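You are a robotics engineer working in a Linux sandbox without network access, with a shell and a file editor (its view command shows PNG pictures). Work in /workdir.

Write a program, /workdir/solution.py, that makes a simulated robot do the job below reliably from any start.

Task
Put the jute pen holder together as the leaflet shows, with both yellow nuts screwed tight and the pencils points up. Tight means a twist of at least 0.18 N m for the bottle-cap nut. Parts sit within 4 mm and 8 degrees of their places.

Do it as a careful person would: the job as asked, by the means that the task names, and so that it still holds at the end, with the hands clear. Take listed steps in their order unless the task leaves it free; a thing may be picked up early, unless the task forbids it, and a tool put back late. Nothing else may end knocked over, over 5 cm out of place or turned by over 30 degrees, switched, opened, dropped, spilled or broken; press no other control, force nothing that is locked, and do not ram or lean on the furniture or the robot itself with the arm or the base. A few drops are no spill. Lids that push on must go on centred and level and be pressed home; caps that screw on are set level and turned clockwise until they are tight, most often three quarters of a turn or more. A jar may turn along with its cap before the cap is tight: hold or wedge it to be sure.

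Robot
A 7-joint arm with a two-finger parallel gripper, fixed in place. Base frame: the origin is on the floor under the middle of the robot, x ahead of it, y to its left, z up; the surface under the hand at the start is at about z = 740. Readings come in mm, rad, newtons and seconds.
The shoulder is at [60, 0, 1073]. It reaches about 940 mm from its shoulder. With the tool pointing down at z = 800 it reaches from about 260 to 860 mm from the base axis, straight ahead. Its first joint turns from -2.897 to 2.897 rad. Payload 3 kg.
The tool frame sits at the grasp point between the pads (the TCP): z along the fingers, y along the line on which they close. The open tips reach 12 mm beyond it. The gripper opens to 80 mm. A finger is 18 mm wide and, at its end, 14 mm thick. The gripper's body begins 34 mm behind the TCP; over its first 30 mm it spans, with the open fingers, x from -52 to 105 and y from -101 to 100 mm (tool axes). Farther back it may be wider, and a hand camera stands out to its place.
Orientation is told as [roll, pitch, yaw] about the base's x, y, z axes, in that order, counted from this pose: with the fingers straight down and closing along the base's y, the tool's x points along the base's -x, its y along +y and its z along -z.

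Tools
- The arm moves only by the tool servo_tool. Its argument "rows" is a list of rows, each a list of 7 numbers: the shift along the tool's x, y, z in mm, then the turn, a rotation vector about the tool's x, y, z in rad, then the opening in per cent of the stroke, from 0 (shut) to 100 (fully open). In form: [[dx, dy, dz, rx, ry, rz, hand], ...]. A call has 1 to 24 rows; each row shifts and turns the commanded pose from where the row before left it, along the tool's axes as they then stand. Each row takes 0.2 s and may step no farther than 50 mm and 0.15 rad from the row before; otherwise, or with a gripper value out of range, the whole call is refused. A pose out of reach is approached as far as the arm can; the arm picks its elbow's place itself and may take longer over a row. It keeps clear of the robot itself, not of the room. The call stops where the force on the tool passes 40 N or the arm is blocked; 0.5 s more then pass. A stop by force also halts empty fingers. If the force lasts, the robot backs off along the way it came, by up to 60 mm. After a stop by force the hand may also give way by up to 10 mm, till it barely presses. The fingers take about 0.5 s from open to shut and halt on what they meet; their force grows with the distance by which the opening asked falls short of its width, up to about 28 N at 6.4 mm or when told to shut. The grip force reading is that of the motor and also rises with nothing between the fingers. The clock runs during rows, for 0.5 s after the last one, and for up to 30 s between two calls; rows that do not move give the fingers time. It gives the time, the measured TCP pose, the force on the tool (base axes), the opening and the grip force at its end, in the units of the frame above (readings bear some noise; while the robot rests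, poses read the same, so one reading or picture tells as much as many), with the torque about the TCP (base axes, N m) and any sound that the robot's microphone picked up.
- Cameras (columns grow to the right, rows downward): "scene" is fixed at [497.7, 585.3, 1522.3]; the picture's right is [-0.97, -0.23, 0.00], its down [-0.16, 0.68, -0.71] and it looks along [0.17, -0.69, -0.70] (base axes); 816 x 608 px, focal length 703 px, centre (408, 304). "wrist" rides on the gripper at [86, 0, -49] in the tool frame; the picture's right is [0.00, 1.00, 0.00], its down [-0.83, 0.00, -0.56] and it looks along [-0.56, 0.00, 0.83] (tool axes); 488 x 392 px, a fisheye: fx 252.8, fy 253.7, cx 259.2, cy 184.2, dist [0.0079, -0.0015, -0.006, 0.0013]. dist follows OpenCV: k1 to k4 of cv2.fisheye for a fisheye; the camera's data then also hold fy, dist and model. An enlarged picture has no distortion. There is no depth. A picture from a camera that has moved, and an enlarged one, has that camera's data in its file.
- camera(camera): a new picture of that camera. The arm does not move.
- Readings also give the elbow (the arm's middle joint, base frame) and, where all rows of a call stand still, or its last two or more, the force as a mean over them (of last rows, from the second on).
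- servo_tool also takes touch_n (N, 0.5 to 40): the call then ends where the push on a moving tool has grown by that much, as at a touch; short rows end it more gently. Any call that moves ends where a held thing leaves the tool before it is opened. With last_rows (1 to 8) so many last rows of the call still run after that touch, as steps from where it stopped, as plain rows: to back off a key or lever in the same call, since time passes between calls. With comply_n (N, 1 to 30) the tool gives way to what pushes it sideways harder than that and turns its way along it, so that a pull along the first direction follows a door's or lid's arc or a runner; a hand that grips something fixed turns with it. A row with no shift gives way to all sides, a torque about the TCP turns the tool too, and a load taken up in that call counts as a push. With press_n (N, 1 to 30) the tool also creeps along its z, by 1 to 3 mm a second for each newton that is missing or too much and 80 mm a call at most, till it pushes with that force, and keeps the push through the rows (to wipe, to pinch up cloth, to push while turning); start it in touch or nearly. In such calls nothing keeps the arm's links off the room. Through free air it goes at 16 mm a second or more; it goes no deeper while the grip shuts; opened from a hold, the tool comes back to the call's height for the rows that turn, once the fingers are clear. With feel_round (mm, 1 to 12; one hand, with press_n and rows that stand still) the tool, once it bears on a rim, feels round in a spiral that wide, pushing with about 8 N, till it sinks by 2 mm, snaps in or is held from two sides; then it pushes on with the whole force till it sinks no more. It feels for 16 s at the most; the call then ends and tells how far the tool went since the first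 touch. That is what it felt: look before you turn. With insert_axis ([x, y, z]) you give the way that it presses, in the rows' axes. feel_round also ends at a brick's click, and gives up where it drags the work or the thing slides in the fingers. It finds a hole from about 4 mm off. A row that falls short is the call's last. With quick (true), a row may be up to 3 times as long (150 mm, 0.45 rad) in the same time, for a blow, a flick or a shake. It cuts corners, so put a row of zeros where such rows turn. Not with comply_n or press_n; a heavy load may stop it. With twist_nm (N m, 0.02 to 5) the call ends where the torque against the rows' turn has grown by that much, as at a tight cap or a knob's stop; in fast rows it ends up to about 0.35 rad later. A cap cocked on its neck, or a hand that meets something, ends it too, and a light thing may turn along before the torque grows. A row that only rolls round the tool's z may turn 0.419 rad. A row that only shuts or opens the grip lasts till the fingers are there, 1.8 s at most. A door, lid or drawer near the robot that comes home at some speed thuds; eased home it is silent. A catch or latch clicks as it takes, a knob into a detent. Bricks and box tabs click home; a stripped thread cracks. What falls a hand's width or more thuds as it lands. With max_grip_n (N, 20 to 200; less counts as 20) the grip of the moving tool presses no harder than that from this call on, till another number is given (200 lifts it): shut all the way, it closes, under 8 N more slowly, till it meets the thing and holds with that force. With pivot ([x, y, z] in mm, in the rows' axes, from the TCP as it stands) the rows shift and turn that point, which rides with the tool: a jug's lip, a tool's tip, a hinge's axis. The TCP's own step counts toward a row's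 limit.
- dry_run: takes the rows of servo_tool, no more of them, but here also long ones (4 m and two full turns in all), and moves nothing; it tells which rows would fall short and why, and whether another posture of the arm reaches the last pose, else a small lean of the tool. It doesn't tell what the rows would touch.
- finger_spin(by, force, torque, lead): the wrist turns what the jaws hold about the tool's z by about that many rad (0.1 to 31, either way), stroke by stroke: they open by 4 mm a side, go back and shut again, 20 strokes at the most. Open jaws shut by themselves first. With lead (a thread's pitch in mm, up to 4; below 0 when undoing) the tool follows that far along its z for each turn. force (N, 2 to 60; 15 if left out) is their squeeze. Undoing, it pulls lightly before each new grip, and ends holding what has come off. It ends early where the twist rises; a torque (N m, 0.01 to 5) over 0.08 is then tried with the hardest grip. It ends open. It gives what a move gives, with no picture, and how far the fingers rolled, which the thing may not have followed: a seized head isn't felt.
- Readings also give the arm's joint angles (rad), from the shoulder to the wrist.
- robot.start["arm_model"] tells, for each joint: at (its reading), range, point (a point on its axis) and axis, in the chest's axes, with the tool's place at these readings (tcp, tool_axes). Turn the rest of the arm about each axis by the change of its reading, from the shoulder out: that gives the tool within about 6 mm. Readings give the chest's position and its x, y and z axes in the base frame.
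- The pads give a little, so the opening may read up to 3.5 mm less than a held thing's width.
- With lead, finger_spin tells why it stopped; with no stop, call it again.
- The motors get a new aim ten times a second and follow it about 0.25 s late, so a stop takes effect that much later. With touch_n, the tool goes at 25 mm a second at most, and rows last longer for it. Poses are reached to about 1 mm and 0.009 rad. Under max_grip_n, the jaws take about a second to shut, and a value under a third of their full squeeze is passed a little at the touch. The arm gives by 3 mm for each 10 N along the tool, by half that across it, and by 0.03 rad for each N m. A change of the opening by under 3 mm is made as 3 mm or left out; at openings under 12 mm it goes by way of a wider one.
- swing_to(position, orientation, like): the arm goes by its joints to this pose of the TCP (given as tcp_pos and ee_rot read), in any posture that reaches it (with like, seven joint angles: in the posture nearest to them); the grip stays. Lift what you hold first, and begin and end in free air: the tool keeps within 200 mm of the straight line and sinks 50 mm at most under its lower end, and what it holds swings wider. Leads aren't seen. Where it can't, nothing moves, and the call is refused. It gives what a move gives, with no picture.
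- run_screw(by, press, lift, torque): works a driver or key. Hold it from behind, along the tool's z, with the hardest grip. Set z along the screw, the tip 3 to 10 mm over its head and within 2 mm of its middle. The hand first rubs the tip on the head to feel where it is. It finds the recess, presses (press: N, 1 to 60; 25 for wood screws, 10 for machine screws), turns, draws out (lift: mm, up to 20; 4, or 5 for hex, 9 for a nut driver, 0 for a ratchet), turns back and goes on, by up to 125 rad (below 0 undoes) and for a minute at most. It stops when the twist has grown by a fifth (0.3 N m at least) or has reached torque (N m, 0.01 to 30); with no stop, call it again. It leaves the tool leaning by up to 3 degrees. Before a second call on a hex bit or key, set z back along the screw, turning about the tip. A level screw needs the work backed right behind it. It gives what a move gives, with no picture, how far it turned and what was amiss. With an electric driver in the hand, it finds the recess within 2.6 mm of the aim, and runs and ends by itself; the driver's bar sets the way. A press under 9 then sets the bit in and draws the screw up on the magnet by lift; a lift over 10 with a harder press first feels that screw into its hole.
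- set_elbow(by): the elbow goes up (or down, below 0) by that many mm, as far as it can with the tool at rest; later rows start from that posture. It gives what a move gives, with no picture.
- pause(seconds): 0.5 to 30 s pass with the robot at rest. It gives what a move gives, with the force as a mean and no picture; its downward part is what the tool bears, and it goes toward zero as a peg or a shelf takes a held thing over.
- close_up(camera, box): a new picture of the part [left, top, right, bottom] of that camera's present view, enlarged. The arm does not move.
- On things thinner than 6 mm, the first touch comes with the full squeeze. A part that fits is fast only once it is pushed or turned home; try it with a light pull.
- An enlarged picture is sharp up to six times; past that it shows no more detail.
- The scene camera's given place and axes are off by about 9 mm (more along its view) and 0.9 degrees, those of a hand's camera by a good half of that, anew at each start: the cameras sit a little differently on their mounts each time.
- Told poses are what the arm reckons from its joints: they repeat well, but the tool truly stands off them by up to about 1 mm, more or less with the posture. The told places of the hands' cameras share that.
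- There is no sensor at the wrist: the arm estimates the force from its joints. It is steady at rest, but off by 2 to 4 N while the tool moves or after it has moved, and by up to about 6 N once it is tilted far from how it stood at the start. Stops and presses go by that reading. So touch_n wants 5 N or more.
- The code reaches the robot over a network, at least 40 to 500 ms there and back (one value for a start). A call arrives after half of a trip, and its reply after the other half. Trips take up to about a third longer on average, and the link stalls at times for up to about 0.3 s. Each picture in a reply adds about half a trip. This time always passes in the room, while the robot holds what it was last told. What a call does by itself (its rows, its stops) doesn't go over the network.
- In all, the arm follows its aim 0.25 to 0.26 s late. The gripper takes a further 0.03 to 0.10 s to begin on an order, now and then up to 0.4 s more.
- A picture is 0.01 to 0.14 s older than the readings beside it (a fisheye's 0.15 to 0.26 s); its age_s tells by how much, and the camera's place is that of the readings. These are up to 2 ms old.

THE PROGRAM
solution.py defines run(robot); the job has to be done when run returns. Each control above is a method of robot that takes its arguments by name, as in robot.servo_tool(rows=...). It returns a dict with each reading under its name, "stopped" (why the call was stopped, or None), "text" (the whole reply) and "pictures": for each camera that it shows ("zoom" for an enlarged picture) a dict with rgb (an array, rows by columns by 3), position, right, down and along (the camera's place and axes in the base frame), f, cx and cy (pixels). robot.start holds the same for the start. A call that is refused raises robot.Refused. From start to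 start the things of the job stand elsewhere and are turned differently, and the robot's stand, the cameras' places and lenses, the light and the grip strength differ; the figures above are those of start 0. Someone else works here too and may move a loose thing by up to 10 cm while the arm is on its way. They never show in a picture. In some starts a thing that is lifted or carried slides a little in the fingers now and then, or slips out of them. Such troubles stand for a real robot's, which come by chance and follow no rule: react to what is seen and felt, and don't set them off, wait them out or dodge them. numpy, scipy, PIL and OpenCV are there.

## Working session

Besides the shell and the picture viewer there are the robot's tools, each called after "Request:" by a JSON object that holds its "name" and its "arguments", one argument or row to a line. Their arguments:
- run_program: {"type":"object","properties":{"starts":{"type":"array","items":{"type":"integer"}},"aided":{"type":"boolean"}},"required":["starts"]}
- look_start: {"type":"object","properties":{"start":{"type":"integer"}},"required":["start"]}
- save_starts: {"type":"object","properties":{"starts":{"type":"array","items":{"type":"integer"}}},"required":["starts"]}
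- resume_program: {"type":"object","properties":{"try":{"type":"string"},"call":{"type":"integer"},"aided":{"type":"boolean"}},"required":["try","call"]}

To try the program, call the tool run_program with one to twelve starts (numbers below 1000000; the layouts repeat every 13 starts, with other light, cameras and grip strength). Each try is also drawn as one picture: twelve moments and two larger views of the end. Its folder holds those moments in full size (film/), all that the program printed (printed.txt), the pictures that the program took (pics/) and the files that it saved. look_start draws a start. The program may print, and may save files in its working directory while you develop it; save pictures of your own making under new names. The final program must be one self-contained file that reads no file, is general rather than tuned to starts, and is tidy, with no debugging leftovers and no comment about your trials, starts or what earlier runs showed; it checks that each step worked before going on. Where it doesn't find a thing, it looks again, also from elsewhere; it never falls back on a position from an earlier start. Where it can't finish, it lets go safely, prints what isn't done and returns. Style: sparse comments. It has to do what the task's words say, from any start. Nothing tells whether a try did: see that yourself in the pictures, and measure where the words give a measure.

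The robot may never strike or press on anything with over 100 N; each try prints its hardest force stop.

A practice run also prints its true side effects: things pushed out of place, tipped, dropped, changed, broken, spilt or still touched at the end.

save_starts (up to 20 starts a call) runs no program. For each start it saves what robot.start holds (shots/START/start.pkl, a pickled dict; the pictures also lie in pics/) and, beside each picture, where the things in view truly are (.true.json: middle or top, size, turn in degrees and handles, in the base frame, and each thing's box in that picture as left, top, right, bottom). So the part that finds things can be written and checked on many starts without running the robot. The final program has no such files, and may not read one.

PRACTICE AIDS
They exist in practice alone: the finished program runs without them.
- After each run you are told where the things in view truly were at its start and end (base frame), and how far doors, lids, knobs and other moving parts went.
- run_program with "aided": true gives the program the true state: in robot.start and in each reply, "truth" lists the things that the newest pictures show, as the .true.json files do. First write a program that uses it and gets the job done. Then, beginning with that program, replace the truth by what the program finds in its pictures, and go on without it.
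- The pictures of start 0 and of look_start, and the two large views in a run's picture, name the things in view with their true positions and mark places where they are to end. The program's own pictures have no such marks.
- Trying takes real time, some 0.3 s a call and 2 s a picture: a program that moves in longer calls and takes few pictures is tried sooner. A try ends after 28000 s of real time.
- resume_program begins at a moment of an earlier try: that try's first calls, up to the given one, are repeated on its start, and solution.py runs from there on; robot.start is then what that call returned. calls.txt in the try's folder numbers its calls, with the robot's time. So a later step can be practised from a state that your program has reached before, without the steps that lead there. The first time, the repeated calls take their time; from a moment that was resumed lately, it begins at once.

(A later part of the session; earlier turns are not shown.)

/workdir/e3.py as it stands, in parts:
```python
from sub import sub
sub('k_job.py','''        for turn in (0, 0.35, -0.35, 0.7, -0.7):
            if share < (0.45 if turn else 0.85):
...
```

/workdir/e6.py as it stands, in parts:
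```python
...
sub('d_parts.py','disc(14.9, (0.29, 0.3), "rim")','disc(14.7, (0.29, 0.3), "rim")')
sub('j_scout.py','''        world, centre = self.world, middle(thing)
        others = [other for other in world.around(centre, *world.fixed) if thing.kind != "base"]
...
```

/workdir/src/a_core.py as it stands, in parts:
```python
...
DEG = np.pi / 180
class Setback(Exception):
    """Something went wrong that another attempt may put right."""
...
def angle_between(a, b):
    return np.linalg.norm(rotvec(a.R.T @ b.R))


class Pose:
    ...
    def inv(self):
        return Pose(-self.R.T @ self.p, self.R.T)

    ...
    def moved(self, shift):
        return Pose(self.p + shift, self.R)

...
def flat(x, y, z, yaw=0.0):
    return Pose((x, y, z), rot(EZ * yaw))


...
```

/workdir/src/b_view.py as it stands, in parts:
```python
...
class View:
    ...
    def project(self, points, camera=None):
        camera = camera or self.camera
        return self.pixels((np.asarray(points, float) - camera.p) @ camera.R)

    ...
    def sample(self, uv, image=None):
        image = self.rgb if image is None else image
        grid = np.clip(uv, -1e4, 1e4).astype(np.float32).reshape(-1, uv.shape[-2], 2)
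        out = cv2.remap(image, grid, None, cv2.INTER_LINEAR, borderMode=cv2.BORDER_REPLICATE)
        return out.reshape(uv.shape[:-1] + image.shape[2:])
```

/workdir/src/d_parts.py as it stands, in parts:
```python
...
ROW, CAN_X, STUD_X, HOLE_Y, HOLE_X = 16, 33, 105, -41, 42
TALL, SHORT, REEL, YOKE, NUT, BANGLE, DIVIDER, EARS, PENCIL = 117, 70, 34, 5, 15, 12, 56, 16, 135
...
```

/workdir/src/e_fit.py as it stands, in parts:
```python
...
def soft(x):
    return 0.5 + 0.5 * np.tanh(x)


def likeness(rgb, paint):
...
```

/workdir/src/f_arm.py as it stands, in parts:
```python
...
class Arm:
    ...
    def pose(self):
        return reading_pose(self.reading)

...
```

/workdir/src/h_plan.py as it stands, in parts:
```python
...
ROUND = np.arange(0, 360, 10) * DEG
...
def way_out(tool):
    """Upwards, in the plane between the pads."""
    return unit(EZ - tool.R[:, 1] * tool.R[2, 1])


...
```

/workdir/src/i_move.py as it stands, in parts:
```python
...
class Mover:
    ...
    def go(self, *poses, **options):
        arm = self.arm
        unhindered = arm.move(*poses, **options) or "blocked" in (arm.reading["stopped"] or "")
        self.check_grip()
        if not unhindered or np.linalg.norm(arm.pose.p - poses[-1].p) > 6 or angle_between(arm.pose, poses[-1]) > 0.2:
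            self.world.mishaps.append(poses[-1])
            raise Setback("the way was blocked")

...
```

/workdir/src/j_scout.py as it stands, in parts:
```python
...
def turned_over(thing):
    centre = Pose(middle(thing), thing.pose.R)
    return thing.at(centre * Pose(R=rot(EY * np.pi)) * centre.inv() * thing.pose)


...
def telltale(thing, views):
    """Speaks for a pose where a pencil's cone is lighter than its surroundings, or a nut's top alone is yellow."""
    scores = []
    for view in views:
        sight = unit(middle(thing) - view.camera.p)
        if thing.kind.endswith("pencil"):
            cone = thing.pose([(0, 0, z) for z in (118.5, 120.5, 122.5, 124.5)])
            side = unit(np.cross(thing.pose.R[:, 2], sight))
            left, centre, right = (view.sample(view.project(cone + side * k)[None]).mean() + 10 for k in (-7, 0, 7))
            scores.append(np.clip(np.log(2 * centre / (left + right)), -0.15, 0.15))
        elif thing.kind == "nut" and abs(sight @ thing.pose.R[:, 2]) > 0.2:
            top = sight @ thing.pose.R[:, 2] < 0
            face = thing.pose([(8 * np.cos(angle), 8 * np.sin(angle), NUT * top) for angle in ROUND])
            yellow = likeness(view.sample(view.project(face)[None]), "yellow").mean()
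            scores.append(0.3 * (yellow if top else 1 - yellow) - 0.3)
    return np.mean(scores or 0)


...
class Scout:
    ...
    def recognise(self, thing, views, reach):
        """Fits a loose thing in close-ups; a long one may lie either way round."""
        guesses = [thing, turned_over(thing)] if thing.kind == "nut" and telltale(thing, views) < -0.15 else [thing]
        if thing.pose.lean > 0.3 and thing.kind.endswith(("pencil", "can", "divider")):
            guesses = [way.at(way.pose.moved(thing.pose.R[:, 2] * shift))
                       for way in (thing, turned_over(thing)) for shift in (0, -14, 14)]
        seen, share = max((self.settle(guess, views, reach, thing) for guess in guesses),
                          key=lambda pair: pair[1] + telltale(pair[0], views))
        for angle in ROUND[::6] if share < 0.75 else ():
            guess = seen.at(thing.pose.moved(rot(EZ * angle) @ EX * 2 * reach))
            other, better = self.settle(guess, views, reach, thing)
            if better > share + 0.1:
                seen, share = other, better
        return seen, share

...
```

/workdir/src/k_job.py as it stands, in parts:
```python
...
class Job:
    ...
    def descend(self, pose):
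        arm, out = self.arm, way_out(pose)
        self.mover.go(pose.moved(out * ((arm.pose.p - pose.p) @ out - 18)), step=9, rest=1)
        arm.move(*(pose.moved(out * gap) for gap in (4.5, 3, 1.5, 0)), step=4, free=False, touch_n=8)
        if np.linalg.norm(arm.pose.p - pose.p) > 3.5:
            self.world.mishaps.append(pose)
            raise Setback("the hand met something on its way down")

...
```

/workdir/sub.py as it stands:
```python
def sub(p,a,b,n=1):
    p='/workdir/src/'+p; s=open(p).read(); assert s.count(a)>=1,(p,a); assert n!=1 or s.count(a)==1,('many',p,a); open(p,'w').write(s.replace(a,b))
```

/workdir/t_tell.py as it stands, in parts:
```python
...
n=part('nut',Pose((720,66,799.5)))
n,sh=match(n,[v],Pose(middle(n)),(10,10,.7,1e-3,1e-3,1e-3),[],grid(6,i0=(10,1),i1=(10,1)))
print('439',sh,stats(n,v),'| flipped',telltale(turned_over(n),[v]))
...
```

View /workdir/v/a.png

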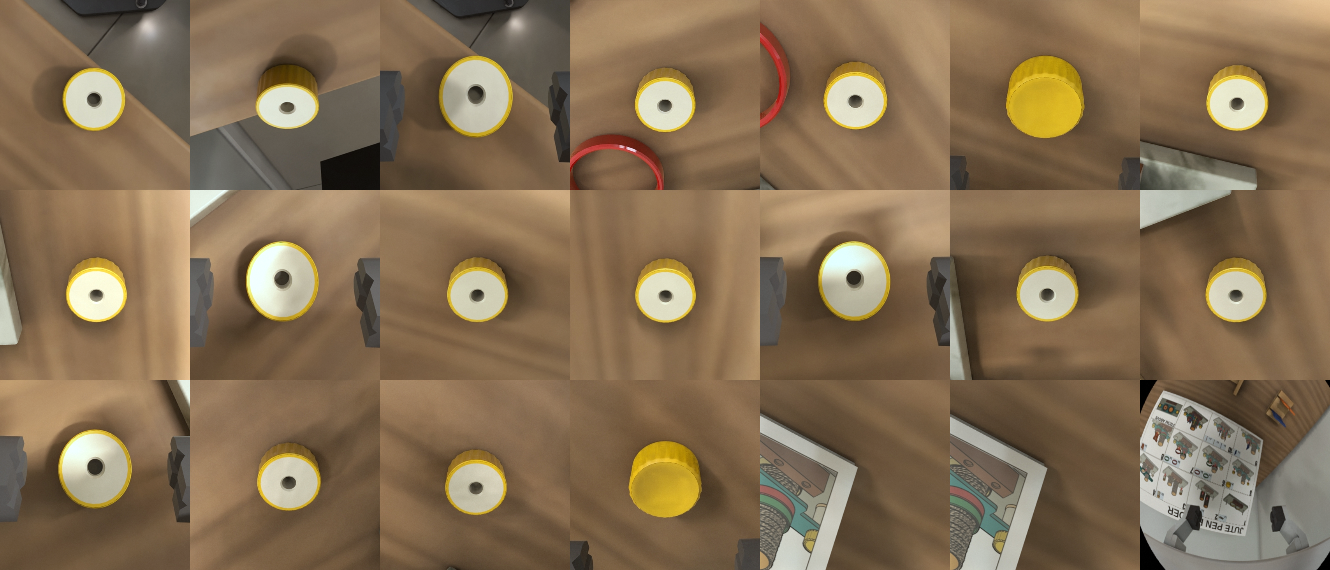

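```bash
cd /workdir && cp -r src src_bak16 && python - <<'E'
from sub import sub
sub('j_scout.py', '''    """Speaks for a pose where a pencil's cone is lighter than its surroundings, or a nut's top alone is yellow."""''',
 '''    """Speaks for a pose where a pencil's cone is lighter than its surroundings, or a nut's hole is underneath."""''')
sub('j_scout.py', '''            face = thing.pose([(8 * np.cos(angle), 8 * np.sin(angle), NUT * top) for angle in ROUND])
            yellow = likeness(view.sample(view.project(face)[None]), "yellow").mean()
            scores.append(0.3 * (yellow if top else 1 - yellow) - 0.3)
''', '''            face = thing.pose([(r * np.cos(a), r * np.sin(a), NUT * top) for r in (1, 4, 6, 8) for a in ROUND])
            rings = view.sample(view.project(face).reshape(4, -1, 2))
            light = rings.mean(-1) + 1
            # Glare can bleach the top, but does not put a dark spot on it.
            underside = (1 - likeness(rings, "yellow")[-1].mean()) * soft((0.65 - light.min() / np.median(light)) / 0.1)
            scores.append(-0.3 * (underside if top else 1 - underside))
''')
sub('j_scout.py', '''        guesses = [thing, turned_over(thing)] if thing.kind == "nut" and telltale(thing, views) < -0.15 else [thing]
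''', '''        upset = thing.kind == "nut" and thing not in self.world.fitted and telltale(thing, views) < -0.15
        guesses = [thing, turned_over(thing)] if upset else [thing]
''')
sub('k_job.py', '''        arm, out = self.arm, way_out(pose)
        self.mover.go(pose.moved(out''', '''        arm, out = self.arm, way_out(pose)
        if angle_between(arm.pose, pose) > 0.35:
            raise Setback("the hand is not lined up with the part")
        self.mover.go(pose.moved(out''')
E
sed -i 's/(10,10,.7,1e-3/(10,10,10,1e-3/; s/i1=(10,1)))$/i1=(10,1),i2=(10,1)))/' t_tell.py; cat dev.py | head -8; python t_tell.py; grep -n "__eq__" src/*.py
```

```text
import pickle, sys, glob, json
sys.path.insert(0,'/workdir')
from mont import mont
for f in sorted(glob.glob('/workdir/src/[a-x]_*.py')): exec(compile(open(f).read(),f,'exec'))
def bgr(v): return np.ascontiguousarray(np.clip(v.rgb if hasattr(v,'rgb') else v,0,255).astype(np.uint8)[...,::-1])
def start(s): return pickle.load(open(f'/workdir/shots/{s}/start.pkl','rb'))
def mount_of(st): return reading_pose(st).inv()*View(st['pictures']['wrist']).told
np.set_printoptions(precision=3,suppress=True,linewidth=170)
439 0.7156734466552734 yellow 0.05 insert 0.05 hue 49 sat 0.41 val 191 centre/ring 1.17 tell -0.01 | flipped -0.29518533
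024_start67/ 440 yellow 0.00 insert 1.00 hue 63 sat 0.08 val 219 centre/ring 0.27 tell -0.00
024_start67/ 444 yellow 0.00 insert 1.00 hue 81 sat 0.06 val 228 centre/ring 0.36 tell -0.00
024_start67/ 448 yellow 0.00 insert 1.00 hue 56 sat 0.10 val 202 centre/ring 0.28 tell -0.00
043_start105/ 411 yellow 0.00 insert 1.00 hue 64 sat 0.09 val 228 centre/ring 0.32 tell -0.00
043_start105/ 415 yellow 0.00 insert 1.00 hue 56 sat 0.10 val 226 centre/ring 0.36 tell -0.00
043_start105/ 419 yellow 0.00 insert 0.03 hue 31 sat 0.41 val 153 centre/ring 1.00 tell -0.30
043_start106/ 385 yellow 0.00 insert 1.00 hue 60 sat 0.12 val 232 centre/ring 0.29 tell -0.00
043_start106/ 389 yellow 0.00 insert 1.00 hue 60 sat 0.12 val 253 centre/ring 0.33 tell -0.00
043_start106/ 393 yellow 0.00 insert 1.00 hue 58 sat 0.11 val 221 centre/ring 0.22 tell -0.00
043_start106/ 428 yellow 0.00 insert 1.00 hue 56 sat 0.13 val 209 centre/ring 0.28 tell -0.00
043_start106/ 432 yellow 0.00 insert 1.00 hue 58 sat 0.12 val 225 centre/ring 0.31 tell -0.00
043_start106/ 436 yellow 0.00 insert 1.00 hue 56 sat 0.13 val 202 centre/ring 0.19 tell -0.00
043_start112/ 401 yellow 0.00 insert 1.00 hue 57 sat 0.11 val 207 centre/ring 0.30 tell -0.00
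043_start112/ 405 yellow 0.00 insert 1.00 hue 53 sat 0.11 val 210 centre/ring 0.33 tell -0.00
043_start112/ 409 yellow 0.00 insert 1.00 hue 53 sat 0.13 val 189 centre/ring 0.22 tell -0.00
051_start138/ 228 yellow 0.00 insert 1.00 hue 50 sat 0.12 val 210 centre/ring 0.32 tell -0.00
051_start138/ 232 yellow 0.00 insert 1.00 hue 50 sat 0.14 val 201 centre/ring 0.34 tell -0.00
051_start138/ 236 yellow 0.00 insert 0.03 hue 30 sat 0.41 val 127 centre/ring 1.00 tell -0.30
053_start155/ 482 yellow 0.00 insert 0.85 hue 59 sat 0.13 val 155 centre/ring 0.85 tell -0.15
053_start155/ 484 yellow 0.00 insert 0.85 hue 65 sat 0.12 val 144 centre/ring 0.88 tell -0.14
053_start155/ 486 yellow 0.00 insert 0.95 hue 66 sat 0.12 val 110 centre/ring 0.87 tell -0.22
```

```bash
cd /workdir && cat src/[a-x]_*.py > solution.py && cp solution.py final_v5.py && awk 'length>120' solution.py | wc -l && python -c "import solution" && diff final_v4.py final_v5.py
```

```text
0
1574c1574
<     """Speaks for a pose where a pencil's cone is lighter than its surroundings, or a nut's top alone is yellow."""
---
>     """Speaks for a pose where a pencil's cone is lighter than its surroundings, or a nut's hole is underneath."""
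1585,1587c1585,1590
<             face = thing.pose([(8 * np.cos(angle), 8 * np.sin(angle), NUT * top) for angle in ROUND])
<             yellow = likeness(view.sample(view.project(face)[None]), "yellow").mean()
<             scores.append(0.3 * (yellow if top else 1 - yellow) - 0.3)
---
>             face = thing.pose([(r * np.cos(a), r * np.sin(a), NUT * top) for r in (1, 4, 6, 8) for a in ROUND])
>             rings = view.sample(view.project(face).reshape(4, -1, 2))
>             light = rings.mean(-1) + 1
>             # Glare can bleach the top, but does not put a dark spot on it.
>             underside = (1 - likeness(rings, "yellow")[-1].mean()) * soft((0.65 - light.min() / np.median(light)) / 0.1)
>             scores.append(-0.3 * (underside if top else 1 - underside))
1829c1832,1833
<         guesses = [thing, turned_over(thing)] if thing.kind == "nut" and telltale(thing, views) < -0.15 else [thing]
---
>         upset = thing.kind == "nut" and thing not in self.world.fitted and telltale(thing, views) < -0.15
>         guesses = [thing, turned_over(thing)] if upset else [thing]
2100a2105,2106
>         if angle_between(arm.pose, pose) > 0.35:
>             raise Setback("the hand is not lined up with the part")
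```

Request:
{"name": "run_program", "arguments": {
  "starts": [439,448,449,450,451,452,453,454,455,456,457,458],
  "aided": false
}}

```text
start 439: the program ran to its end; ended at 1215 s after 702 calls; force stops 0; side effects: none; picture: runs/068_start439/film.png
truly, at the start (base frame, mm): marble pen holder base middle [713.0, 172.0, 773.0], turned -94.0 degrees; tall twine-wound can middle [779.0, 463.0, 798.0], turned -134.0 degrees; short twine-wound can middle [672.0, 370.0, 775.0], turned -139.0 degrees; white cotton reel middle [712.0, 465.0, 757.0], turned 104.0 degrees; white cotton reel middle [490.0, 102.0, 757.0], turned 65.0 degrees; plywood yoke middle [843.0, 174.0, 758.0], turned -90.0 degrees; red bangle middle [531.0, 211.0, 746.0], turned 150.0 degrees; green bangle middle [643.0, -58.0, 746.0], turned 71.0 degrees; green bangle middle [579.0, 96.0, 746.0], turned -2.0 degrees; red bangle middle [500.0, -89.0, 746.0], turned 122.0 degrees; orange divider middle [805.0, 379.0, 772.0], turned -90.0 degrees; blue divider middle [849.0, 379.0, 772.0], turned -90.0 degrees; red colouring pencil middle [820.0, -46.0, 758.0], turned -180.0 degrees; yellow colouring pencil middle [854.0, -45.0, 758.0], turned 0.0 degrees; blue colouring pencil middle [782.0, -46.0, 758.0], turned 0.0 degrees; bottle-cap nut middle [522.0, 457.0, 747.0], turned -154.0 degrees
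truly, at the end (base frame, mm): marble pen holder base middle [712.0, 173.0, 773.0], turned -95.0 degrees; tall twine-wound can middle [731.0, 205.0, 816.0], turned -108.0 degrees; short twine-wound can middle [725.0, 139.0, 793.0], turned -158.0 degrees; white cotton reel middle [736.0, 278.0, 775.0], turned 19.0 degrees; white cotton reel middle [719.0, 68.0, 775.0], turned 9.0 degrees; plywood yoke middle [728.0, 171.0, 794.0], turned -95.0 degrees; red bangle middle [730.0, 204.0, 803.0], turned 146.0 degrees; green bangle middle [725.0, 139.0, 803.0], turned 25.0 degrees; green bangle middle [731.0, 205.0, 815.0], turned 3.0 degrees; red bangle middle [726.0, 140.0, 815.0], turned 78.0 degrees; orange divider middle [724.0, 139.0, 816.0], turned -95.0 degrees; blue divider middle [724.0, 139.0, 816.0], turned -4.0 degrees; red colouring pencil middle [675.0, 219.0, 828.0], turned -36.0 degrees; yellow colouring pencil middle [671.0, 177.0, 828.0], turned 51.0 degrees; blue colouring pencil middle [667.0, 135.0, 829.0], turned 59.0 degrees; bottle-cap nut middle [736.0, 277.0, 804.0], turned 24.0 degrees
Trying to fit the red pencil: the way was blocked.
Trying to fit the red pencil: no free way was found.
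The pen holder is assembled.

start 448: the program ran to its end; ended at 1202 s after 672 calls; force stops 0; side effects: none; picture: runs/068_start448/film.png
truly, at the start (base frame, mm): marble pen holder base middle [517.0, 451.0, 773.0], turned -83.0 degrees; tall twine-wound can middle [303.0, 542.0, 798.0], turned 152.0 degrees; short twine-wound can middle [318.0, 667.0, 775.0], turned -55.0 degrees; white cotton reel middle [548.0, 632.0, 757.0], turned -8.0 degrees; white cotton reel middle [515.0, 710.0, 757.0], turned -127.0 degrees; plywood yoke middle [637.0, 457.0, 758.0], turned -88.0 degrees; red bangle middle [295.0, 454.0, 746.0], turned -94.0 degrees; green bangle middle [318.0, 342.0, 746.0], turned 82.0 degrees; green bangle middle [491.0, 187.0, 746.0], turned 69.0 degrees; red bangle middle [830.0, 216.0, 746.0], turned -9.0 degrees; orange divider middle [592.0, 660.0, 772.0], turned -88.0 degrees; blue divider middle [635.0, 662.0, 772.0], turned -88.0 degrees; red colouring pencil middle [622.0, 237.0, 758.0], turned -178.0 degrees; yellow colouring pencil middle [656.0, 238.0, 758.0], turned 2.0 degrees; blue colouring pencil middle [584.0, 235.0, 758.0], turned 2.0 degrees; bottle-cap nut middle [383.0, 531.0, 747.0], turned 92.0 degrees
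truly, at the end (base frame, mm): marble pen holder base middle [517.0, 452.0, 773.0], turned -84.0 degrees; tall twine-wound can middle [529.0, 486.0, 816.0], turned 129.0 degrees; short twine-wound can middle [536.0, 421.0, 793.0], turned -78.0 degrees; white cotton reel middle [544.0, 350.0, 775.0], turned 90.0 degrees; white cotton reel middle [522.0, 559.0, 775.0], turned 171.0 degrees; plywood yoke middle [533.0, 453.0, 794.0], turned -84.0 degrees; red bangle middle [528.0, 487.0, 803.0], turned -107.0 degrees; green bangle middle [529.0, 487.0, 815.0], turned 78.0 degrees; green bangle middle [537.0, 420.0, 803.0], turned -18.0 degrees; red bangle middle [537.0, 421.0, 815.0], turned 57.0 degrees; orange divider middle [536.0, 421.0, 816.0], turned -85.0 degrees; blue divider middle [537.0, 421.0, 816.0], turned 6.0 degrees; red colouring pencil middle [471.0, 490.0, 828.0], turned 4.0 degrees; yellow colouring pencil middle [474.0, 444.0, 829.0], turned 82.0 degrees; blue colouring pencil middle [480.0, 406.0, 828.0], turned 76.0 degrees; bottle-cap nut middle [521.0, 558.0, 804.0], turned 51.0 degrees
Trying to fit the reel: the reel slipped out.
The pen holder is assembled.

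start 449: the program ran to its end; ended at 1119 s after 701 calls; force stops 0; side effects: none; picture: runs/068_start449/film.png
truly, at the start (base frame, mm): marble pen holder base middle [531.0, 382.0, 773.0], turned -106.0 degrees; tall twine-wound can middle [620.0, 639.0, 798.0], turned -77.0 degrees; short twine-wound can middle [499.0, 581.0, 775.0], turned -118.0 degrees; white cotton reel middle [349.0, 494.0, 757.0], turned 67.0 degrees; white cotton reel middle [706.0, 609.0, 757.0], turned -147.0 degrees; plywood yoke middle [682.0, 325.0, 758.0], turned -94.0 degrees; red bangle middle [673.0, 217.0, 746.0], turned -72.0 degrees; green bangle middle [731.0, 22.0, 746.0], turned -91.0 degrees; green bangle middle [314.0, 57.0, 746.0], turned 83.0 degrees; red bangle middle [488.0, 158.0, 746.0], turned 93.0 degrees; orange divider middle [659.0, 532.0, 772.0], turned -94.0 degrees; blue divider middle [703.0, 529.0, 772.0], turned -94.0 degrees; red colouring pencil middle [644.0, 108.0, 758.0], turned 176.0 degrees; yellow colouring pencil middle [678.0, 105.0, 758.0], turned -4.0 degrees; blue colouring pencil middle [606.0, 110.0, 758.0], turned -4.0 degrees; bottle-cap nut middle [377.0, 386.0, 747.0], turned 40.0 degrees
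truly, at the end (base frame, mm): marble pen holder base middle [530.0, 382.0, 773.0], turned -107.0 degrees; tall twine-wound can middle [555.0, 409.0, 816.0], turned -45.0 degrees; short twine-wound can middle [536.0, 346.0, 793.0], turned -137.0 degrees; white cotton reel middle [576.0, 478.0, 775.0], turned 140.0 degrees; white cotton reel middle [515.0, 277.0, 775.0], turned 158.0 degrees; plywood yoke middle [546.0, 377.0, 794.0], turned -107.0 degrees; red bangle middle [556.0, 409.0, 803.0], turned 35.0 degrees; green bangle middle [554.0, 408.0, 815.0], turned -56.0 degrees; green bangle middle [537.0, 346.0, 803.0], turned 10.0 degrees; red bangle middle [536.0, 346.0, 815.0], turned 6.0 degrees; orange divider middle [535.0, 346.0, 816.0], turned -107.0 degrees; blue divider middle [535.0, 345.0, 816.0], turned -16.0 degrees; red colouring pencil middle [503.0, 434.0, 828.0], turned 4.0 degrees; yellow colouring pencil middle [491.0, 394.0, 828.0], turned 95.0 degrees; blue colouring pencil middle [478.0, 354.0, 828.0], turned 76.0 degrees; bottle-cap nut middle [576.0, 478.0, 804.0], turned 17.0 degrees
Trying to fit the reel: the reel slipped out.
The pen holder is assembled.

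start 450: the program ran to its end; ended at 1102 s after 634 calls; force stops 0; side effects: none; picture: runs/068_start450/film.png
truly, at the start (base frame, mm): marble pen holder base middle [591.0, 185.0, 773.0], turned -89.0 degrees; tall twine-wound can middle [344.0, 453.0, 798.0], turned -23.0 degrees; short twine-wound can middle [596.0, 483.0, 775.0], turned -33.0 degrees; white cotton reel middle [702.0, 475.0, 757.0], turned -173.0 degrees; white cotton reel middle [415.0, 22.0, 757.0], turned -138.0 degrees; plywood yoke middle [708.0, 182.0, 758.0], turned -83.0 degrees; red bangle middle [527.0, -107.0, 746.0], turned -113.0 degrees; green bangle middle [513.0, -234.0, 746.0], turned -117.0 degrees; green bangle middle [419.0, 93.0, 746.0], turned -73.0 degrees; red bangle middle [624.0, -115.0, 746.0], turned 89.0 degrees; orange divider middle [647.0, 381.0, 772.0], turned -83.0 degrees; blue divider middle [690.0, 387.0, 772.0], turned -83.0 degrees; red colouring pencil middle [711.0, -39.0, 758.0], turned -173.0 degrees; yellow colouring pencil middle [745.0, -34.0, 758.0], turned 7.0 degrees; blue colouring pencil middle [673.0, -43.0, 758.0], turned 7.0 degrees; bottle-cap nut middle [404.0, 349.0, 747.0], turned -31.0 degrees
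truly, at the end (base frame, mm): marble pen holder base middle [590.0, 186.0, 773.0], turned -89.0 degrees; tall twine-wound can middle [606.0, 218.0, 816.0], turned 39.0 degrees; short twine-wound can middle [607.0, 153.0, 793.0], turned -33.0 degrees; white cotton reel middle [604.0, 292.0, 775.0], turned 8.0 degrees; white cotton reel middle [609.0, 82.0, 775.0], turned 175.0 degrees; plywood yoke middle [607.0, 185.0, 794.0], turned -89.0 degrees; red bangle middle [606.0, 218.0, 803.0], turned -82.0 degrees; green bangle middle [607.0, 152.0, 803.0], turned -136.0 degrees; green bangle middle [607.0, 218.0, 815.0], turned -62.0 degrees; red bangle middle [607.0, 153.0, 815.0], turned -20.0 degrees; orange divider middle [608.0, 153.0, 816.0], turned -88.0 degrees; blue divider middle [608.0, 153.0, 816.0], turned 2.0 degrees; red colouring pencil middle [549.0, 227.0, 828.0], turned 29.0 degrees; yellow colouring pencil middle [550.0, 185.0, 828.0], turned 58.0 degrees; blue colouring pencil middle [550.0, 143.0, 828.0], turned 53.0 degrees; bottle-cap nut middle [604.0, 291.0, 804.0], turned -92.0 degrees
The pen holder is assembled.

start 451: the program ran to its end; ended at 1055 s after 663 calls; force stops 0; side effects: none; picture: runs/068_start451/film.png
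truly, at the start (base frame, mm): marble pen holder base middle [589.0, 275.0, 773.0], turned -83.0 degrees; tall twine-wound can middle [663.0, 498.0, 798.0], turned -116.0 degrees; short twine-wound can middle [444.0, 515.0, 775.0], turned -165.0 degrees; white cotton reel middle [590.0, 526.0, 757.0], turned -92.0 degrees; white cotton reel middle [827.0, 419.0, 757.0], turned 110.0 degrees; plywood yoke middle [772.0, 256.0, 758.0], turned -94.0 degrees; red bangle middle [422.0, 341.0, 746.0], turned -152.0 degrees; green bangle middle [404.0, 53.0, 746.0], turned -60.0 degrees; green bangle middle [617.0, 81.0, 746.0], turned 131.0 degrees; red bangle middle [493.0, -85.0, 746.0], turned -1.0 degrees; orange divider middle [749.0, 463.0, 772.0], turned -94.0 degrees; blue divider middle [793.0, 460.0, 772.0], turned -94.0 degrees; red colouring pencil middle [732.0, 39.0, 758.0], turned 176.0 degrees; yellow colouring pencil middle [766.0, 37.0, 758.0], turned -4.0 degrees; blue colouring pencil middle [695.0, 42.0, 758.0], turned -4.0 degrees; bottle-cap nut middle [482.0, 61.0, 747.0], turned -14.0 degrees
truly, at the end (base frame, mm): marble pen holder base middle [589.0, 276.0, 773.0], turned -83.0 degrees; tall twine-wound can middle [600.0, 310.0, 816.0], turned -131.0 degrees; short twine-wound can middle [609.0, 245.0, 793.0], turned 172.0 degrees; white cotton reel middle [592.0, 383.0, 775.0], turned 175.0 degrees; white cotton reel middle [616.0, 174.0, 775.0], turned -61.0 degrees; plywood yoke middle [605.0, 278.0, 794.0], turned -83.0 degrees; red bangle middle [601.0, 310.0, 803.0], turned -165.0 degrees; green bangle middle [609.0, 244.0, 803.0], turned -114.0 degrees; green bangle middle [601.0, 311.0, 815.0], turned 118.0 degrees; red bangle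 middle [609.0, 245.0, 815.0], turned -35.0 degrees; orange divider middle [609.0, 246.0, 816.0], turned -82.0 degrees; blue divider middle [609.0, 245.0, 816.0], turned 7.0 degrees; red colouring pencil middle [542.0, 313.0, 828.0], turned 29.0 degrees; yellow colouring pencil middle [548.0, 272.0, 828.0], turned 64.0 degrees; blue colouring pencil middle [553.0, 229.0, 828.0], turned 58.0 degrees; bottle-cap nut middle [617.0, 174.0, 804.0], turned -31.0 degrees
The pen holder is assembled.

start 452: the program ran to its end; ended at 1278 s after 654 calls; force stops 0; side effects: none; picture: runs/068_start452/film.png
truly, at the start (base frame, mm): marble pen holder base middle [713.0, 172.0, 773.0], turned -94.0 degrees; tall twine-wound can middle [779.0, 463.0, 798.0], turned -134.0 degrees; short twine-wound can middle [672.0, 370.0, 775.0], turned -139.0 degrees; white cotton reel middle [712.0, 465.0, 757.0], turned 104.0 degrees; white cotton reel middle [490.0, 102.0, 757.0], turned 65.0 degrees; plywood yoke middle [843.0, 174.0, 758.0], turned -90.0 degrees; red bangle middle [531.0, 211.0, 746.0], turned 150.0 degrees; green bangle middle [643.0, -58.0, 746.0], turned 71.0 degrees; green bangle middle [579.0, 96.0, 746.0], turned -2.0 degrees; red bangle middle [500.0, -89.0, 746.0], turned 122.0 degrees; orange divider middle [805.0, 379.0, 772.0], turned -90.0 degrees; blue divider middle [849.0, 379.0, 772.0], turned -90.0 degrees; red colouring pencil middle [820.0, -46.0, 758.0], turned -180.0 degrees; yellow colouring pencil middle [854.0, -45.0, 758.0], turned 0.0 degrees; blue colouring pencil middle [782.0, -46.0, 758.0], turned 0.0 degrees; bottle-cap nut middle [522.0, 457.0, 747.0], turned -154.0 degrees
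truly, at the end (base frame, mm): marble pen holder base middle [712.0, 174.0, 773.0], turned -94.0 degrees; tall twine-wound can middle [731.0, 205.0, 816.0], turned -107.0 degrees; short twine-wound can middle [726.0, 139.0, 793.0], turned -155.0 degrees; white cotton reel middle [735.0, 277.0, 775.0], turned 12.0 degrees; white cotton reel middle [721.0, 68.0, 775.0], turned 0.0 degrees; plywood yoke middle [728.0, 172.0, 794.0], turned -94.0 degrees; red bangle middle [730.0, 204.0, 803.0], turned 146.0 degrees; green bangle middle [726.0, 140.0, 803.0], turned 27.0 degrees; green bangle middle [731.0, 206.0, 815.0], turned 5.0 degrees; red bangle middle [725.0, 140.0, 815.0], turned 79.0 degrees; orange divider middle [726.0, 138.0, 816.0], turned -94.0 degrees; blue divider middle [726.0, 138.0, 816.0], turned -4.0 degrees; red colouring pencil middle [674.0, 219.0, 828.0], turned 17.0 degrees; yellow colouring pencil middle [671.0, 177.0, 828.0], turned 48.0 degrees; blue colouring pencil middle [668.0, 134.0, 828.0], turned 59.0 degrees; bottle-cap nut middle [720.0, 68.0, 804.0], turned 132.0 degrees
The pen holder is assembled.

start 453: the program ran to its end; ended at 1353 s after 699 calls; force stops 0; side effects: none; picture: runs/068_start453/film.png
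truly, at the start (base frame, mm): marble pen holder base middle [566.0, 252.0, 773.0], turned -97.0 degrees; tall twine-wound can middle [400.0, 438.0, 798.0], turned -172.0 degrees; short twine-wound can middle [432.0, 538.0, 775.0], turned 77.0 degrees; white cotton reel middle [580.0, 511.0, 757.0], turned -33.0 degrees; white cotton reel middle [484.0, 396.0, 757.0], turned 178.0 degrees; plywood yoke middle [680.0, 243.0, 758.0], turned -95.0 degrees; red bangle middle [348.0, 220.0, 746.0], turned 129.0 degrees; green bangle middle [375.0, 71.0, 746.0], turned 172.0 degrees; green bangle middle [769.0, 17.0, 746.0], turned -63.0 degrees; red bangle middle [483.0, 56.0, 746.0], turned 164.0 degrees; orange divider middle [661.0, 451.0, 772.0], turned -95.0 degrees; blue divider middle [704.0, 447.0, 772.0], turned -95.0 degrees; red colouring pencil middle [637.0, 27.0, 758.0], turned 175.0 degrees; yellow colouring pencil middle [671.0, 24.0, 758.0], turned -5.0 degrees; blue colouring pencil middle [600.0, 30.0, 758.0], turned -5.0 degrees; bottle-cap nut middle [565.0, 426.0, 747.0], turned -174.0 degrees
truly, at the end (base frame, mm): marble pen holder base middle [566.0, 252.0, 773.0], turned -97.0 degrees; tall twine-wound can middle [585.0, 283.0, 816.0], turned 165.0 degrees; short twine-wound can middle [577.0, 217.0, 793.0], turned 62.0 degrees; white cotton reel middle [593.0, 354.0, 775.0], turned 28.0 degrees; white cotton reel middle [569.0, 146.0, 775.0], turned 79.0 degrees; plywood yoke middle [581.0, 249.0, 794.0], turned -97.0 degrees; red bangle middle [585.0, 282.0, 803.0], turned 113.0 degrees; green bangle middle [586.0, 282.0, 815.0], turned -175.0 degrees; green bangle middle [577.0, 218.0, 803.0], turned -47.0 degrees; red bangle middle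 [577.0, 216.0, 815.0], turned 94.0 degrees; orange divider middle [579.0, 217.0, 816.0], turned -97.0 degrees; blue divider middle [578.0, 217.0, 816.0], turned -7.0 degrees; red colouring pencil middle [526.0, 298.0, 829.0], turned -10.0 degrees; yellow colouring pencil middle [525.0, 256.0, 828.0], turned 61.0 degrees; blue colouring pencil middle [520.0, 215.0, 828.0], turned 64.0 degrees; bottle-cap nut middle [594.0, 354.0, 804.0], turned 149.0 degrees
Trying to fit the nut: the nut slipped out.
Trying to fit the green bangle: the green bangle slipped out.
The pen holder is assembled.

start 454: the program ran to its end; ended at 1164 s after 675 calls; force stops 0; side effects: none; picture: runs/068_start454/film.png
truly, at the start (base frame, mm): marble pen holder base middle [534.0, 326.0, 773.0], turned -84.0 degrees; tall twine-wound can middle [434.0, 558.0, 798.0], turned -88.0 degrees; short twine-wound can middle [532.0, 551.0, 775.0], turned -34.0 degrees; white cotton reel middle [301.0, 450.0, 757.0], turned -87.0 degrees; white cotton reel middle [316.0, 539.0, 757.0], turned 3.0 degrees; plywood yoke middle [678.0, 336.0, 758.0], turned -87.0 degrees; red bangle middle [464.0, 84.0, 746.0], turned -85.0 degrees; green bangle middle [360.0, 182.0, 746.0], turned 138.0 degrees; green bangle middle [323.0, 71.0, 746.0], turned 148.0 degrees; red bangle middle [554.0, 128.0, 746.0], turned -120.0 degrees; orange divider middle [629.0, 539.0, 772.0], turned -87.0 degrees; blue divider middle [673.0, 541.0, 772.0], turned -87.0 degrees; red colouring pencil middle [667.0, 116.0, 758.0], turned -177.0 degrees; yellow colouring pencil middle [701.0, 118.0, 758.0], turned 3.0 degrees; blue colouring pencil middle [629.0, 114.0, 758.0], turned 3.0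 degrees; bottle-cap nut middle [665.0, 643.0, 747.0], turned -3.0 degrees
truly, at the end (base frame, mm): marble pen holder base middle [533.0, 327.0, 773.0], turned -83.0 degrees; tall twine-wound can middle [544.0, 362.0, 816.0], turned -110.0 degrees; short twine-wound can middle [551.0, 296.0, 793.0], turned -55.0 degrees; white cotton reel middle [561.0, 225.0, 775.0], turned -179.0 degrees; white cotton reel middle [535.0, 433.0, 775.0], turned 1.0 degrees; plywood yoke middle [548.0, 328.0, 794.0], turned -83.0 degrees; red bangle middle [553.0, 296.0, 815.0], turned -138.0 degrees; green bangle middle [544.0, 361.0, 815.0], turned 145.0 degrees; green bangle middle [553.0, 297.0, 803.0], turned 85.0 degrees; red bangle middle [544.0, 362.0, 803.0], turned -113.0 degrees; orange divider middle [551.0, 296.0, 816.0], turned -82.0 degrees; blue divider middle [551.0, 296.0, 816.0], turned 7.0 degrees; red colouring pencil middle [485.0, 360.0, 829.0], turned 38.0 degrees; yellow colouring pencil middle [490.0, 319.0, 829.0], turned 70.0 degrees; blue colouring pencil middle [497.0, 280.0, 828.0], turned 70.0 degrees; bottle-cap nut middle [536.0, 433.0, 804.0], turned 118.0 degrees
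The pen holder is assembled.

start 455: the program ran to its end; ended at 1004 s after 626 calls; force stops 0; side effects: none; picture: runs/068_start455/film.png
truly, at the start (base frame, mm): marble pen holder base middle [678.0, -79.0, 773.0], turned -136.0 degrees; tall twine-wound can middle [806.0, 162.0, 798.0], turned -94.0 degrees; short twine-wound can middle [900.0, 121.0, 775.0], turned -110.0 degrees; white cotton reel middle [697.0, 173.0, 757.0], turned -174.0 degrees; white cotton reel middle [531.0, -177.0, 757.0], turned 7.0 degrees; plywood yoke middle [764.0, -166.0, 758.0], turned -134.0 degrees; red bangle middle [350.0, -275.0, 746.0], turned -34.0 degrees; green bangle middle [675.0, -253.0, 746.0], turned 59.0 degrees; green bangle middle [418.0, -29.0, 746.0], turned 107.0 degrees; red bangle middle [680.0, -404.0, 746.0], turned -27.0 degrees; orange divider middle [879.0, 8.0, 772.0], turned -134.0 degrees; blue divider middle [911.0, -23.0, 772.0], turned -134.0 degrees; red colouring pencil middle [594.0, -307.0, 758.0], turned 136.0 degrees; yellow colouring pencil middle [617.0, -333.0, 758.0], turned -44.0 degrees; blue colouring pencil middle [567.0, -281.0, 758.0], turned -44.0 degrees; bottle-cap nut middle [494.0, 71.0, 747.0], turned -160.0 degrees
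truly, at the end (base frame, mm): marble pen holder base middle [678.0, -77.0, 773.0], turned -136.0 degrees; tall twine-wound can middle [713.0, -66.0, 816.0], turned -109.0 degrees; short twine-wound can middle [666.0, -113.0, 793.0], turned -76.0 degrees; white cotton reel middle [765.0, -15.0, 775.0], turned 169.0 degrees; white cotton reel middle [614.0, -161.0, 775.0], turned -58.0 degrees; plywood yoke middle [690.0, -89.0, 794.0], turned -136.0 degrees; red bangle middle [666.0, -112.0, 815.0], turned -90.0 degrees; green bangle middle [713.0, -67.0, 815.0], turned 164.0 degrees; green bangle middle [665.0, -112.0, 803.0], turned 6.0 degrees; red bangle middle [713.0, -66.0, 803.0], turned -3.0 degrees; orange divider middle [665.0, -114.0, 816.0], turned -136.0 degrees; blue divider middle [665.0, -114.0, 816.0], turned -46.0 degrees; red colouring pencil middle [679.0, -19.0, 828.0], turned -37.0 degrees; yellow colouring pencil middle [650.0, -47.0, 828.0], turned 29.0 degrees; blue colouring pencil middle [619.0, -78.0, 828.0], turned 30.0 degrees; bottle-cap nut middle [614.0, -162.0, 804.0], turned 158.0 degrees
The pen holder is assembled.

start 456: the program ran to its end; ended at 1410 s after 677 calls; force stops 0; side effects: none; picture: runs/068_start456/film.png
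truly, at the start (base frame, mm): marble pen holder base middle [281.0, -543.0, 773.0], turned 176.0 degrees; tall twine-wound can middle [551.0, -402.0, 798.0], turned 43.0 degrees; short twine-wound can middle [478.0, -555.0, 775.0], turned -91.0 degrees; white cotton reel middle [353.0, -367.0, 757.0], turned 56.0 degrees; white cotton reel middle [553.0, -591.0, 757.0], turned 168.0 degrees; plywood yoke middle [278.0, -686.0, 758.0], turned 178.0 degrees; red bangle middle [113.0, -444.0, 746.0], turned -2.0 degrees; green bangle middle [68.0, -548.0, 746.0], turned 11.0 degrees; green bangle middle [-15.0, -701.0, 746.0], turned -96.0 degrees; red bangle middle [129.0, -315.0, 746.0], turned 60.0 degrees; orange divider middle [485.0, -658.0, 772.0], turned 178.0 degrees; blue divider middle [483.0, -702.0, 772.0], turned 178.0 degrees; red colouring pencil middle [60.0, -653.0, 758.0], turned 88.0 degrees; yellow colouring pencil middle [59.0, -688.0, 758.0], turned -92.0 degrees; blue colouring pencil middle [62.0, -616.0, 758.0], turned -92.0 degrees; bottle-cap nut middle [264.0, -408.0, 747.0], turned 65.0 degrees
truly, at the end (base frame, mm): marble pen holder base middle [281.0, -543.0, 773.0], turned 177.0 degrees; tall twine-wound can middle [312.0, -561.0, 816.0], turned 19.0 degrees; short twine-wound can middle [248.0, -557.0, 793.0], turned -110.0 degrees; white cotton reel middle [175.0, -553.0, 775.0], turned -28.0 degrees; white cotton reel middle [385.0, -565.0, 775.0], turned 105.0 degrees; plywood yoke middle [280.0, -558.0, 794.0], turned 176.0 degrees; red bangle middle [247.0, -556.0, 815.0], turned -65.0 degrees; green bangle middle [312.0, -561.0, 815.0], turned 8.0 degrees; green bangle middle [247.0, -557.0, 803.0], turned -89.0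 degrees; red bangle middle [312.0, -562.0, 803.0], turned 73.0 degrees; orange divider middle [249.0, -557.0, 816.0], turned 176.0 degrees; blue divider middle [249.0, -557.0, 816.0], turned -94.0 degrees; red colouring pencil middle [326.0, -505.0, 828.0], turned -61.0 degrees; yellow colouring pencil middle [283.0, -501.0, 828.0], turned -30.0 degrees; blue colouring pencil middle [241.0, -499.0, 828.0], turned -36.0 degrees; bottle-cap nut middle [175.0, -552.0, 804.0], turned 43.0 degrees
Trying to fit the yoke: the yoke slipped out.
The pen holder is assembled.

start 457: the program ran to its end; ended at 1133 s after 680 calls; force stops 0; side effects: none; picture: runs/068_start457/film.png
truly, at the start (base frame, mm): marble pen holder base middle [613.0, 289.0, 773.0], turned -101.0 degrees; tall twine-wound can middle [613.0, 502.0, 798.0], turned -72.0 degrees; short twine-wound can middle [371.0, 407.0, 775.0], turned 125.0 degrees; white cotton reel middle [591.0, 583.0, 757.0], turned -76.0 degrees; white cotton reel middle [758.0, 528.0, 757.0], turned 46.0 degrees; plywood yoke middle [729.0, 244.0, 758.0], turned -95.0 degrees; red bangle middle [524.0, -23.0, 746.0], turned -152.0 degrees; green bangle middle [406.0, -7.0, 746.0], turned -159.0 degrees; green bangle middle [404.0, 96.0, 746.0], turned 97.0 degrees; red bangle middle [535.0, 76.0, 746.0], turned 17.0 degrees; orange divider middle [711.0, 452.0, 772.0], turned -95.0 degrees; blue divider middle [755.0, 448.0, 772.0], turned -95.0 degrees; red colouring pencil middle [685.0, 28.0, 758.0], turned 175.0 degrees; yellow colouring pencil middle [720.0, 25.0, 758.0], turned -5.0 degrees; blue colouring pencil middle [648.0, 31.0, 758.0], turned -5.0 degrees; bottle-cap nut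 middle [479.0, 210.0, 747.0], turned -11.0 degrees
truly, at the end (base frame, mm): marble pen holder base middle [612.0, 290.0, 773.0], turned -101.0 degrees; tall twine-wound can middle [635.0, 320.0, 816.0], turned -84.0 degrees; short twine-wound can middle [621.0, 256.0, 793.0], turned 104.0 degrees; white cotton reel middle [608.0, 184.0, 775.0], turned 9.0 degrees; plywood yoke middle [627.0, 288.0, 794.0], turned -101.0 degrees; red bangle middle [622.0, 255.0, 815.0], turned 157.0 degrees; green bangle middle [623.0, 255.0, 803.0], turned 140.0 degrees; green bangle middle [635.0, 319.0, 815.0], turned 107.0 degrees; red bangle middle [636.0, 319.0, 803.0], turned 35.0 degrees; orange divider middle [620.0, 257.0, 816.0], turned -101.0 degrees; blue divider middle [620.0, 257.0, 816.0], turned -12.0 degrees; red colouring pencil middle [580.0, 340.0, 828.0], turned -2.0 degrees; yellow colouring pencil middle [571.0, 298.0, 828.0], turned 66.0 degrees; blue colouring pencil middle [565.0, 256.0, 829.0], turned 65.0 degrees; bottle-cap nut middle [607.0, 184.0, 804.0], turned -40.0 degrees; bottle-cap nut middle [648.0, 390.0, 804.0], turned 152.0 degrees
The pen holder is assembled.

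start 458: the program ran to its end; ended at 1005 s after 635 calls; force stops 0; side effects: none; picture: runs/068_start458/film.png
truly, at the start (base frame, mm): marble pen holder base middle [508.0, 405.0, 773.0], turned -88.0 degrees; tall twine-wound can middle [293.0, 559.0, 798.0], turned -110.0 degrees; short twine-wound can middle [367.0, 645.0, 775.0], turned -180.0 degrees; white cotton reel middle [336.0, 451.0, 757.0], turned 21.0 degrees; white cotton reel middle [377.0, 229.0, 757.0], turned -142.0 degrees; plywood yoke middle [662.0, 361.0, 758.0], turned -90.0 degrees; red bangle middle [325.0, 367.0, 746.0], turned 68.0 degrees; green bangle middle [311.0, 166.0, 746.0], turned 179.0 degrees; green bangle middle [450.0, 170.0, 746.0], turned 99.0 degrees; red bangle middle [781.0, 153.0, 746.0], turned 171.0 degrees; orange divider middle [626.0, 566.0, 772.0], turned -90.0 degrees; blue divider middle [670.0, 566.0, 772.0], turned -90.0 degrees; red colouring pencil middle [636.0, 142.0, 758.0], turned 180.0 degrees; yellow colouring pencil middle [670.0, 142.0, 758.0], turned 0.0 degrees; blue colouring pencil middle [598.0, 142.0, 758.0], turned 0.0 degrees; bottle-cap nut middle [473.0, 706.0, 747.0], turned -72.0 degrees
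truly, at the end (base frame, mm): marble pen holder base middle [507.0, 406.0, 773.0], turned -88.0 degrees; tall twine-wound can middle [522.0, 439.0, 816.0], turned -139.0 degrees; short twine-wound can middle [524.0, 373.0, 793.0], turned 139.0 degrees; white cotton reel middle [519.0, 511.0, 775.0], turned 12.0 degrees; white cotton reel middle [527.0, 302.0, 775.0], turned 130.0 degrees; plywood yoke middle [523.0, 406.0, 794.0], turned -88.0 degrees; red bangle middle [522.0, 438.0, 803.0], turned 59.0 degrees; green bangle middle [523.0, 438.0, 815.0], turned -169.0 degrees; green bangle middle [523.0, 374.0, 803.0], turned 30.0 degrees; red bangle middle [525.0, 374.0, 815.0], turned -138.0 degrees; orange divider middle [525.0, 373.0, 816.0], turned -89.0 degrees; blue divider middle [525.0, 373.0, 816.0], turned 1.0 degrees; red colouring pencil middle [464.0, 447.0, 828.0], turned 5.0 degrees; yellow colouring pencil middle [465.0, 405.0, 828.0], turned 77.0 degrees; blue colouring pencil middle [467.0, 363.0, 828.0], turned 77.0 degrees; bottle-cap nut middle [519.0, 511.0, 804.0], turned 179.0 degrees
The pen holder is assembled.
```

```bash
cd /workdir; sed -n 1,30p src/d_parts.py; grep -n "pencil" src/d_parts.py; ls runs/068_start448; cat > t_meas.py <<'E'
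import numpy as np
D={
439:((712,173,-95),[(675,219),(671,177),(667,135)]),448:((517,452,-84),[(471,490),(474,444),(480,406)]),
449:((530,382,-107),[(503,434),(491,394),(478,354)]),450:((590,186,-89),[(549,227),(550,185),(550,143)]),
451:((589,276,-83),[(542,313),(548,272),(553,229)]),452:((712,174,-94),[(674,219),(671,177),(668,134)]),
453:((566,252,-97),[(526,298),(525,256),(520,215)]),454:((533,327,-83),[(485,360),(490,319),(497,280)]),
455:((678,-77,-136),[(679,-19),(650,-47),(619,-78)]),456:((281,-543,177),[(326,-505),(283,-501),(241,-499)]),
457:((612,290,-101),[(580,340),(571,298),(565,256)]),458:((507,406,-88),[(464,447),(465,405),(467,363)]),
436:((530,384,-107),[(503,436),(491,395),(479,356)]),437:((590,185,-88),[(549,227),(549,185),(552,143)]),
438:((589,275,-83),[(543,312),(548,271),(552,230)]),440:((565,251,-97),[(530,298),(524,257),(520,219)]),
441:((533,326,-84),[(488,363),(492,322),(497,281)]),442:((678,-79,-136),[(680,-21),(649,-50),(619,-80)]),
443:((282,-543,176),[(326,-505),(284,-502),(243,-500)]),444:((613,293,-104),[(583,343),(573,302),(563,262)]),
445:((505,407,-89),[(464,448),(464,406),(465,364)]),446:((486,563,-56),[(428,575),(452,540),(476,506)]),447:((603,-231,-136),[(605,-172),(575,-202),(545,-231)])}
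exec(open('dev.py').read())
for s,((x,y,a),P) in D.items():
    B=flat(x,y,0,a*DEG).inv()
    off=[B((*p,0))[:2]-(i*HOLE_X,HOLE_Y) for i,p in zip((-1,0,1),P)]
    print(s,' '.join(f"({o[0]:5.1f},{o[1]:5.1f}) {np.hypot(*o):.1f} |" for o in off))
E
python t_meas.py
```

```text
# ---------------------------------------------------------------- the kit and the hand (mm)

SIDES = (-1, 1)
SLAB, BLOCK_TOP, COLLAR_TOP, STUD_TOP = 18, 46, 30, 66
ROW, CAN_X, STUD_X, HOLE_Y, HOLE_X = 16, 33, 105, -41, 42
TALL, SHORT, REEL, YOKE, NUT, BANGLE, DIVIDER, EARS, PENCIL = 117, 70, 34, 5, 15, 12, 56, 16, 135


def countersunk(at):
    return disc(5.5, (BLOCK_TOP - 1.25, BLOCK_TOP), "block", at), disc(4.35, (SLAB + 2, BLOCK_TOP - 1.25), "hole", at)


def can(height):
    """Hollow only as far down as there is light enough to see."""
    return [disc(24.9, (1.5, height - 0.8), "twine", holes=[disc(21.1, (height - 14, height - 0.8), "copper")])]


def divider(paint, slot_up):
    thick, middle, top = (-1.9, 1.9), DIVIDER / 2, DIVIDER
    solids = [box((s * 2.5, s * 19.7), thick, (0, top - EARS), paint) for s in SIDES]
    solids += [box((s * 2.5, s * 25), thick, (top - EARS, top), paint) for s in SIDES]
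    return solids + [box((-2.6, 2.6), thick, (0, middle) if slot_up else (middle, top), paint)]


def pencil(paint):
    """Its z runs from the butt to the point."""
    cone = [disc(3.2 - 0.56 * i, (116.5 + 3 * i, 119.5 + 3 * i), "cedar") for i in range(4)]
    return [disc(3.5, (0, 116.5), paint), *cone, disc(0.7, (128.5, PENCIL))]
27:def pencil(paint):
59:    "pencil rack": [box((-43, 43), (-51, 51), (0, 4)),
61:    **{paint + " pencil": pencil(paint) for paint in ("red", "yellow", "blue")},
calls.txt
film
film.png
pics
printed.txt
solution.py
439 ( -0.6,  0.1) 0.6 | ( -0.4, -0.2) 0.5 | ( -0.2, -0.5) 0.6 |
448 ( -0.6, -0.8) 1.0 | (  3.5, -2.6) 4.3 | ( -0.1, -0.6) 0.6 |
449 (  0.2, -0.0) 0.2 | ( -0.1,  0.2) 0.2 | ( -0.0, -0.5) 0.5 |
450 (  0.3,  0.7) 0.8 | (  0.3,  1.0) 1.0 | (  0.3,  0.3) 0.4 |
451 ( -0.5, -1.1) 1.2 | ( -1.0, -0.2) 1.0 | (  0.3, -0.5) 0.5 |
452 ( -0.2, -0.0) 0.2 | ( -0.1, -0.1) 0.2 | (  1.0, -0.1) 1.0 |
453 (  1.2, -4.3) 4.5 | (  1.0, -0.2) 1.0 | (  0.3, -0.1) 0.4 |
454 (  3.4, -2.6) 4.3 | (  2.7, -2.7) 3.8 | (  0.3, -0.5) 0.5 |
455 (  1.0, -0.0) 1.0 | ( -0.7, -0.0) 0.7 | (  1.1,  0.7) 1.4 |
456 ( -0.9,  0.7) 1.2 | (  0.2, -1.0) 1.1 | (  0.2, -0.8) 0.9 |
457 ( -1.0,  0.0) 1.0 | ( -0.0, -0.8) 0.8 | (  0.3,  1.4) 1.4 |
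458 ( -0.5, -0.5) 0.7 | ( -0.5, -1.0) 1.1 | ( -0.4, -0.5) 0.6 |
436 (  0.2, -0.0) 0.2 | (  0.9,  0.5) 1.0 | ( -0.3,  0.4) 0.5 |
437 ( -1.4,  1.5) 2.0 | ( -1.4,  0.0) 1.4 | ( -1.4,  1.6) 2.1 |
438 ( -0.3, -0.1) 0.4 | ( -1.0, -0.2) 1.0 | ( -1.8, -1.2) 2.2 |
440 ( -0.4,  0.5) 0.7 | ( -1.0, -0.4) 1.0 | ( -4.8,  0.2) 4.8 |
441 (  0.5,  0.1) 0.5 | ( -0.3, -0.2) 0.4 | ( -1.0,  0.5) 1.1 |
442 (  0.3,  0.7) 0.7 | (  0.7, -0.0) 0.7 | (  1.1,  0.7) 1.4 |
443 (  0.8,  0.0) 0.8 | (  0.9, -0.0) 0.9 | ( -0.1,  0.8) 0.8 |
444 (  0.7, -0.2) 0.8 | (  0.9,  0.0) 0.9 | (  0.2, -0.0) 0.2 |
445 (  0.3,  0.7) 0.8 | (  0.3, -0.0) 0.3 | (  0.3,  0.3) 0.4 |
446 ( -0.4, -0.4) 0.5 | (  0.1, -0.0) 0.1 | ( -0.3,  0.8) 0.9 |
447 ( -0.4, -0.1) 0.4 | ( -0.0,  0.7) 0.7 | ( -0.3,  0.7) 0.8 |
```

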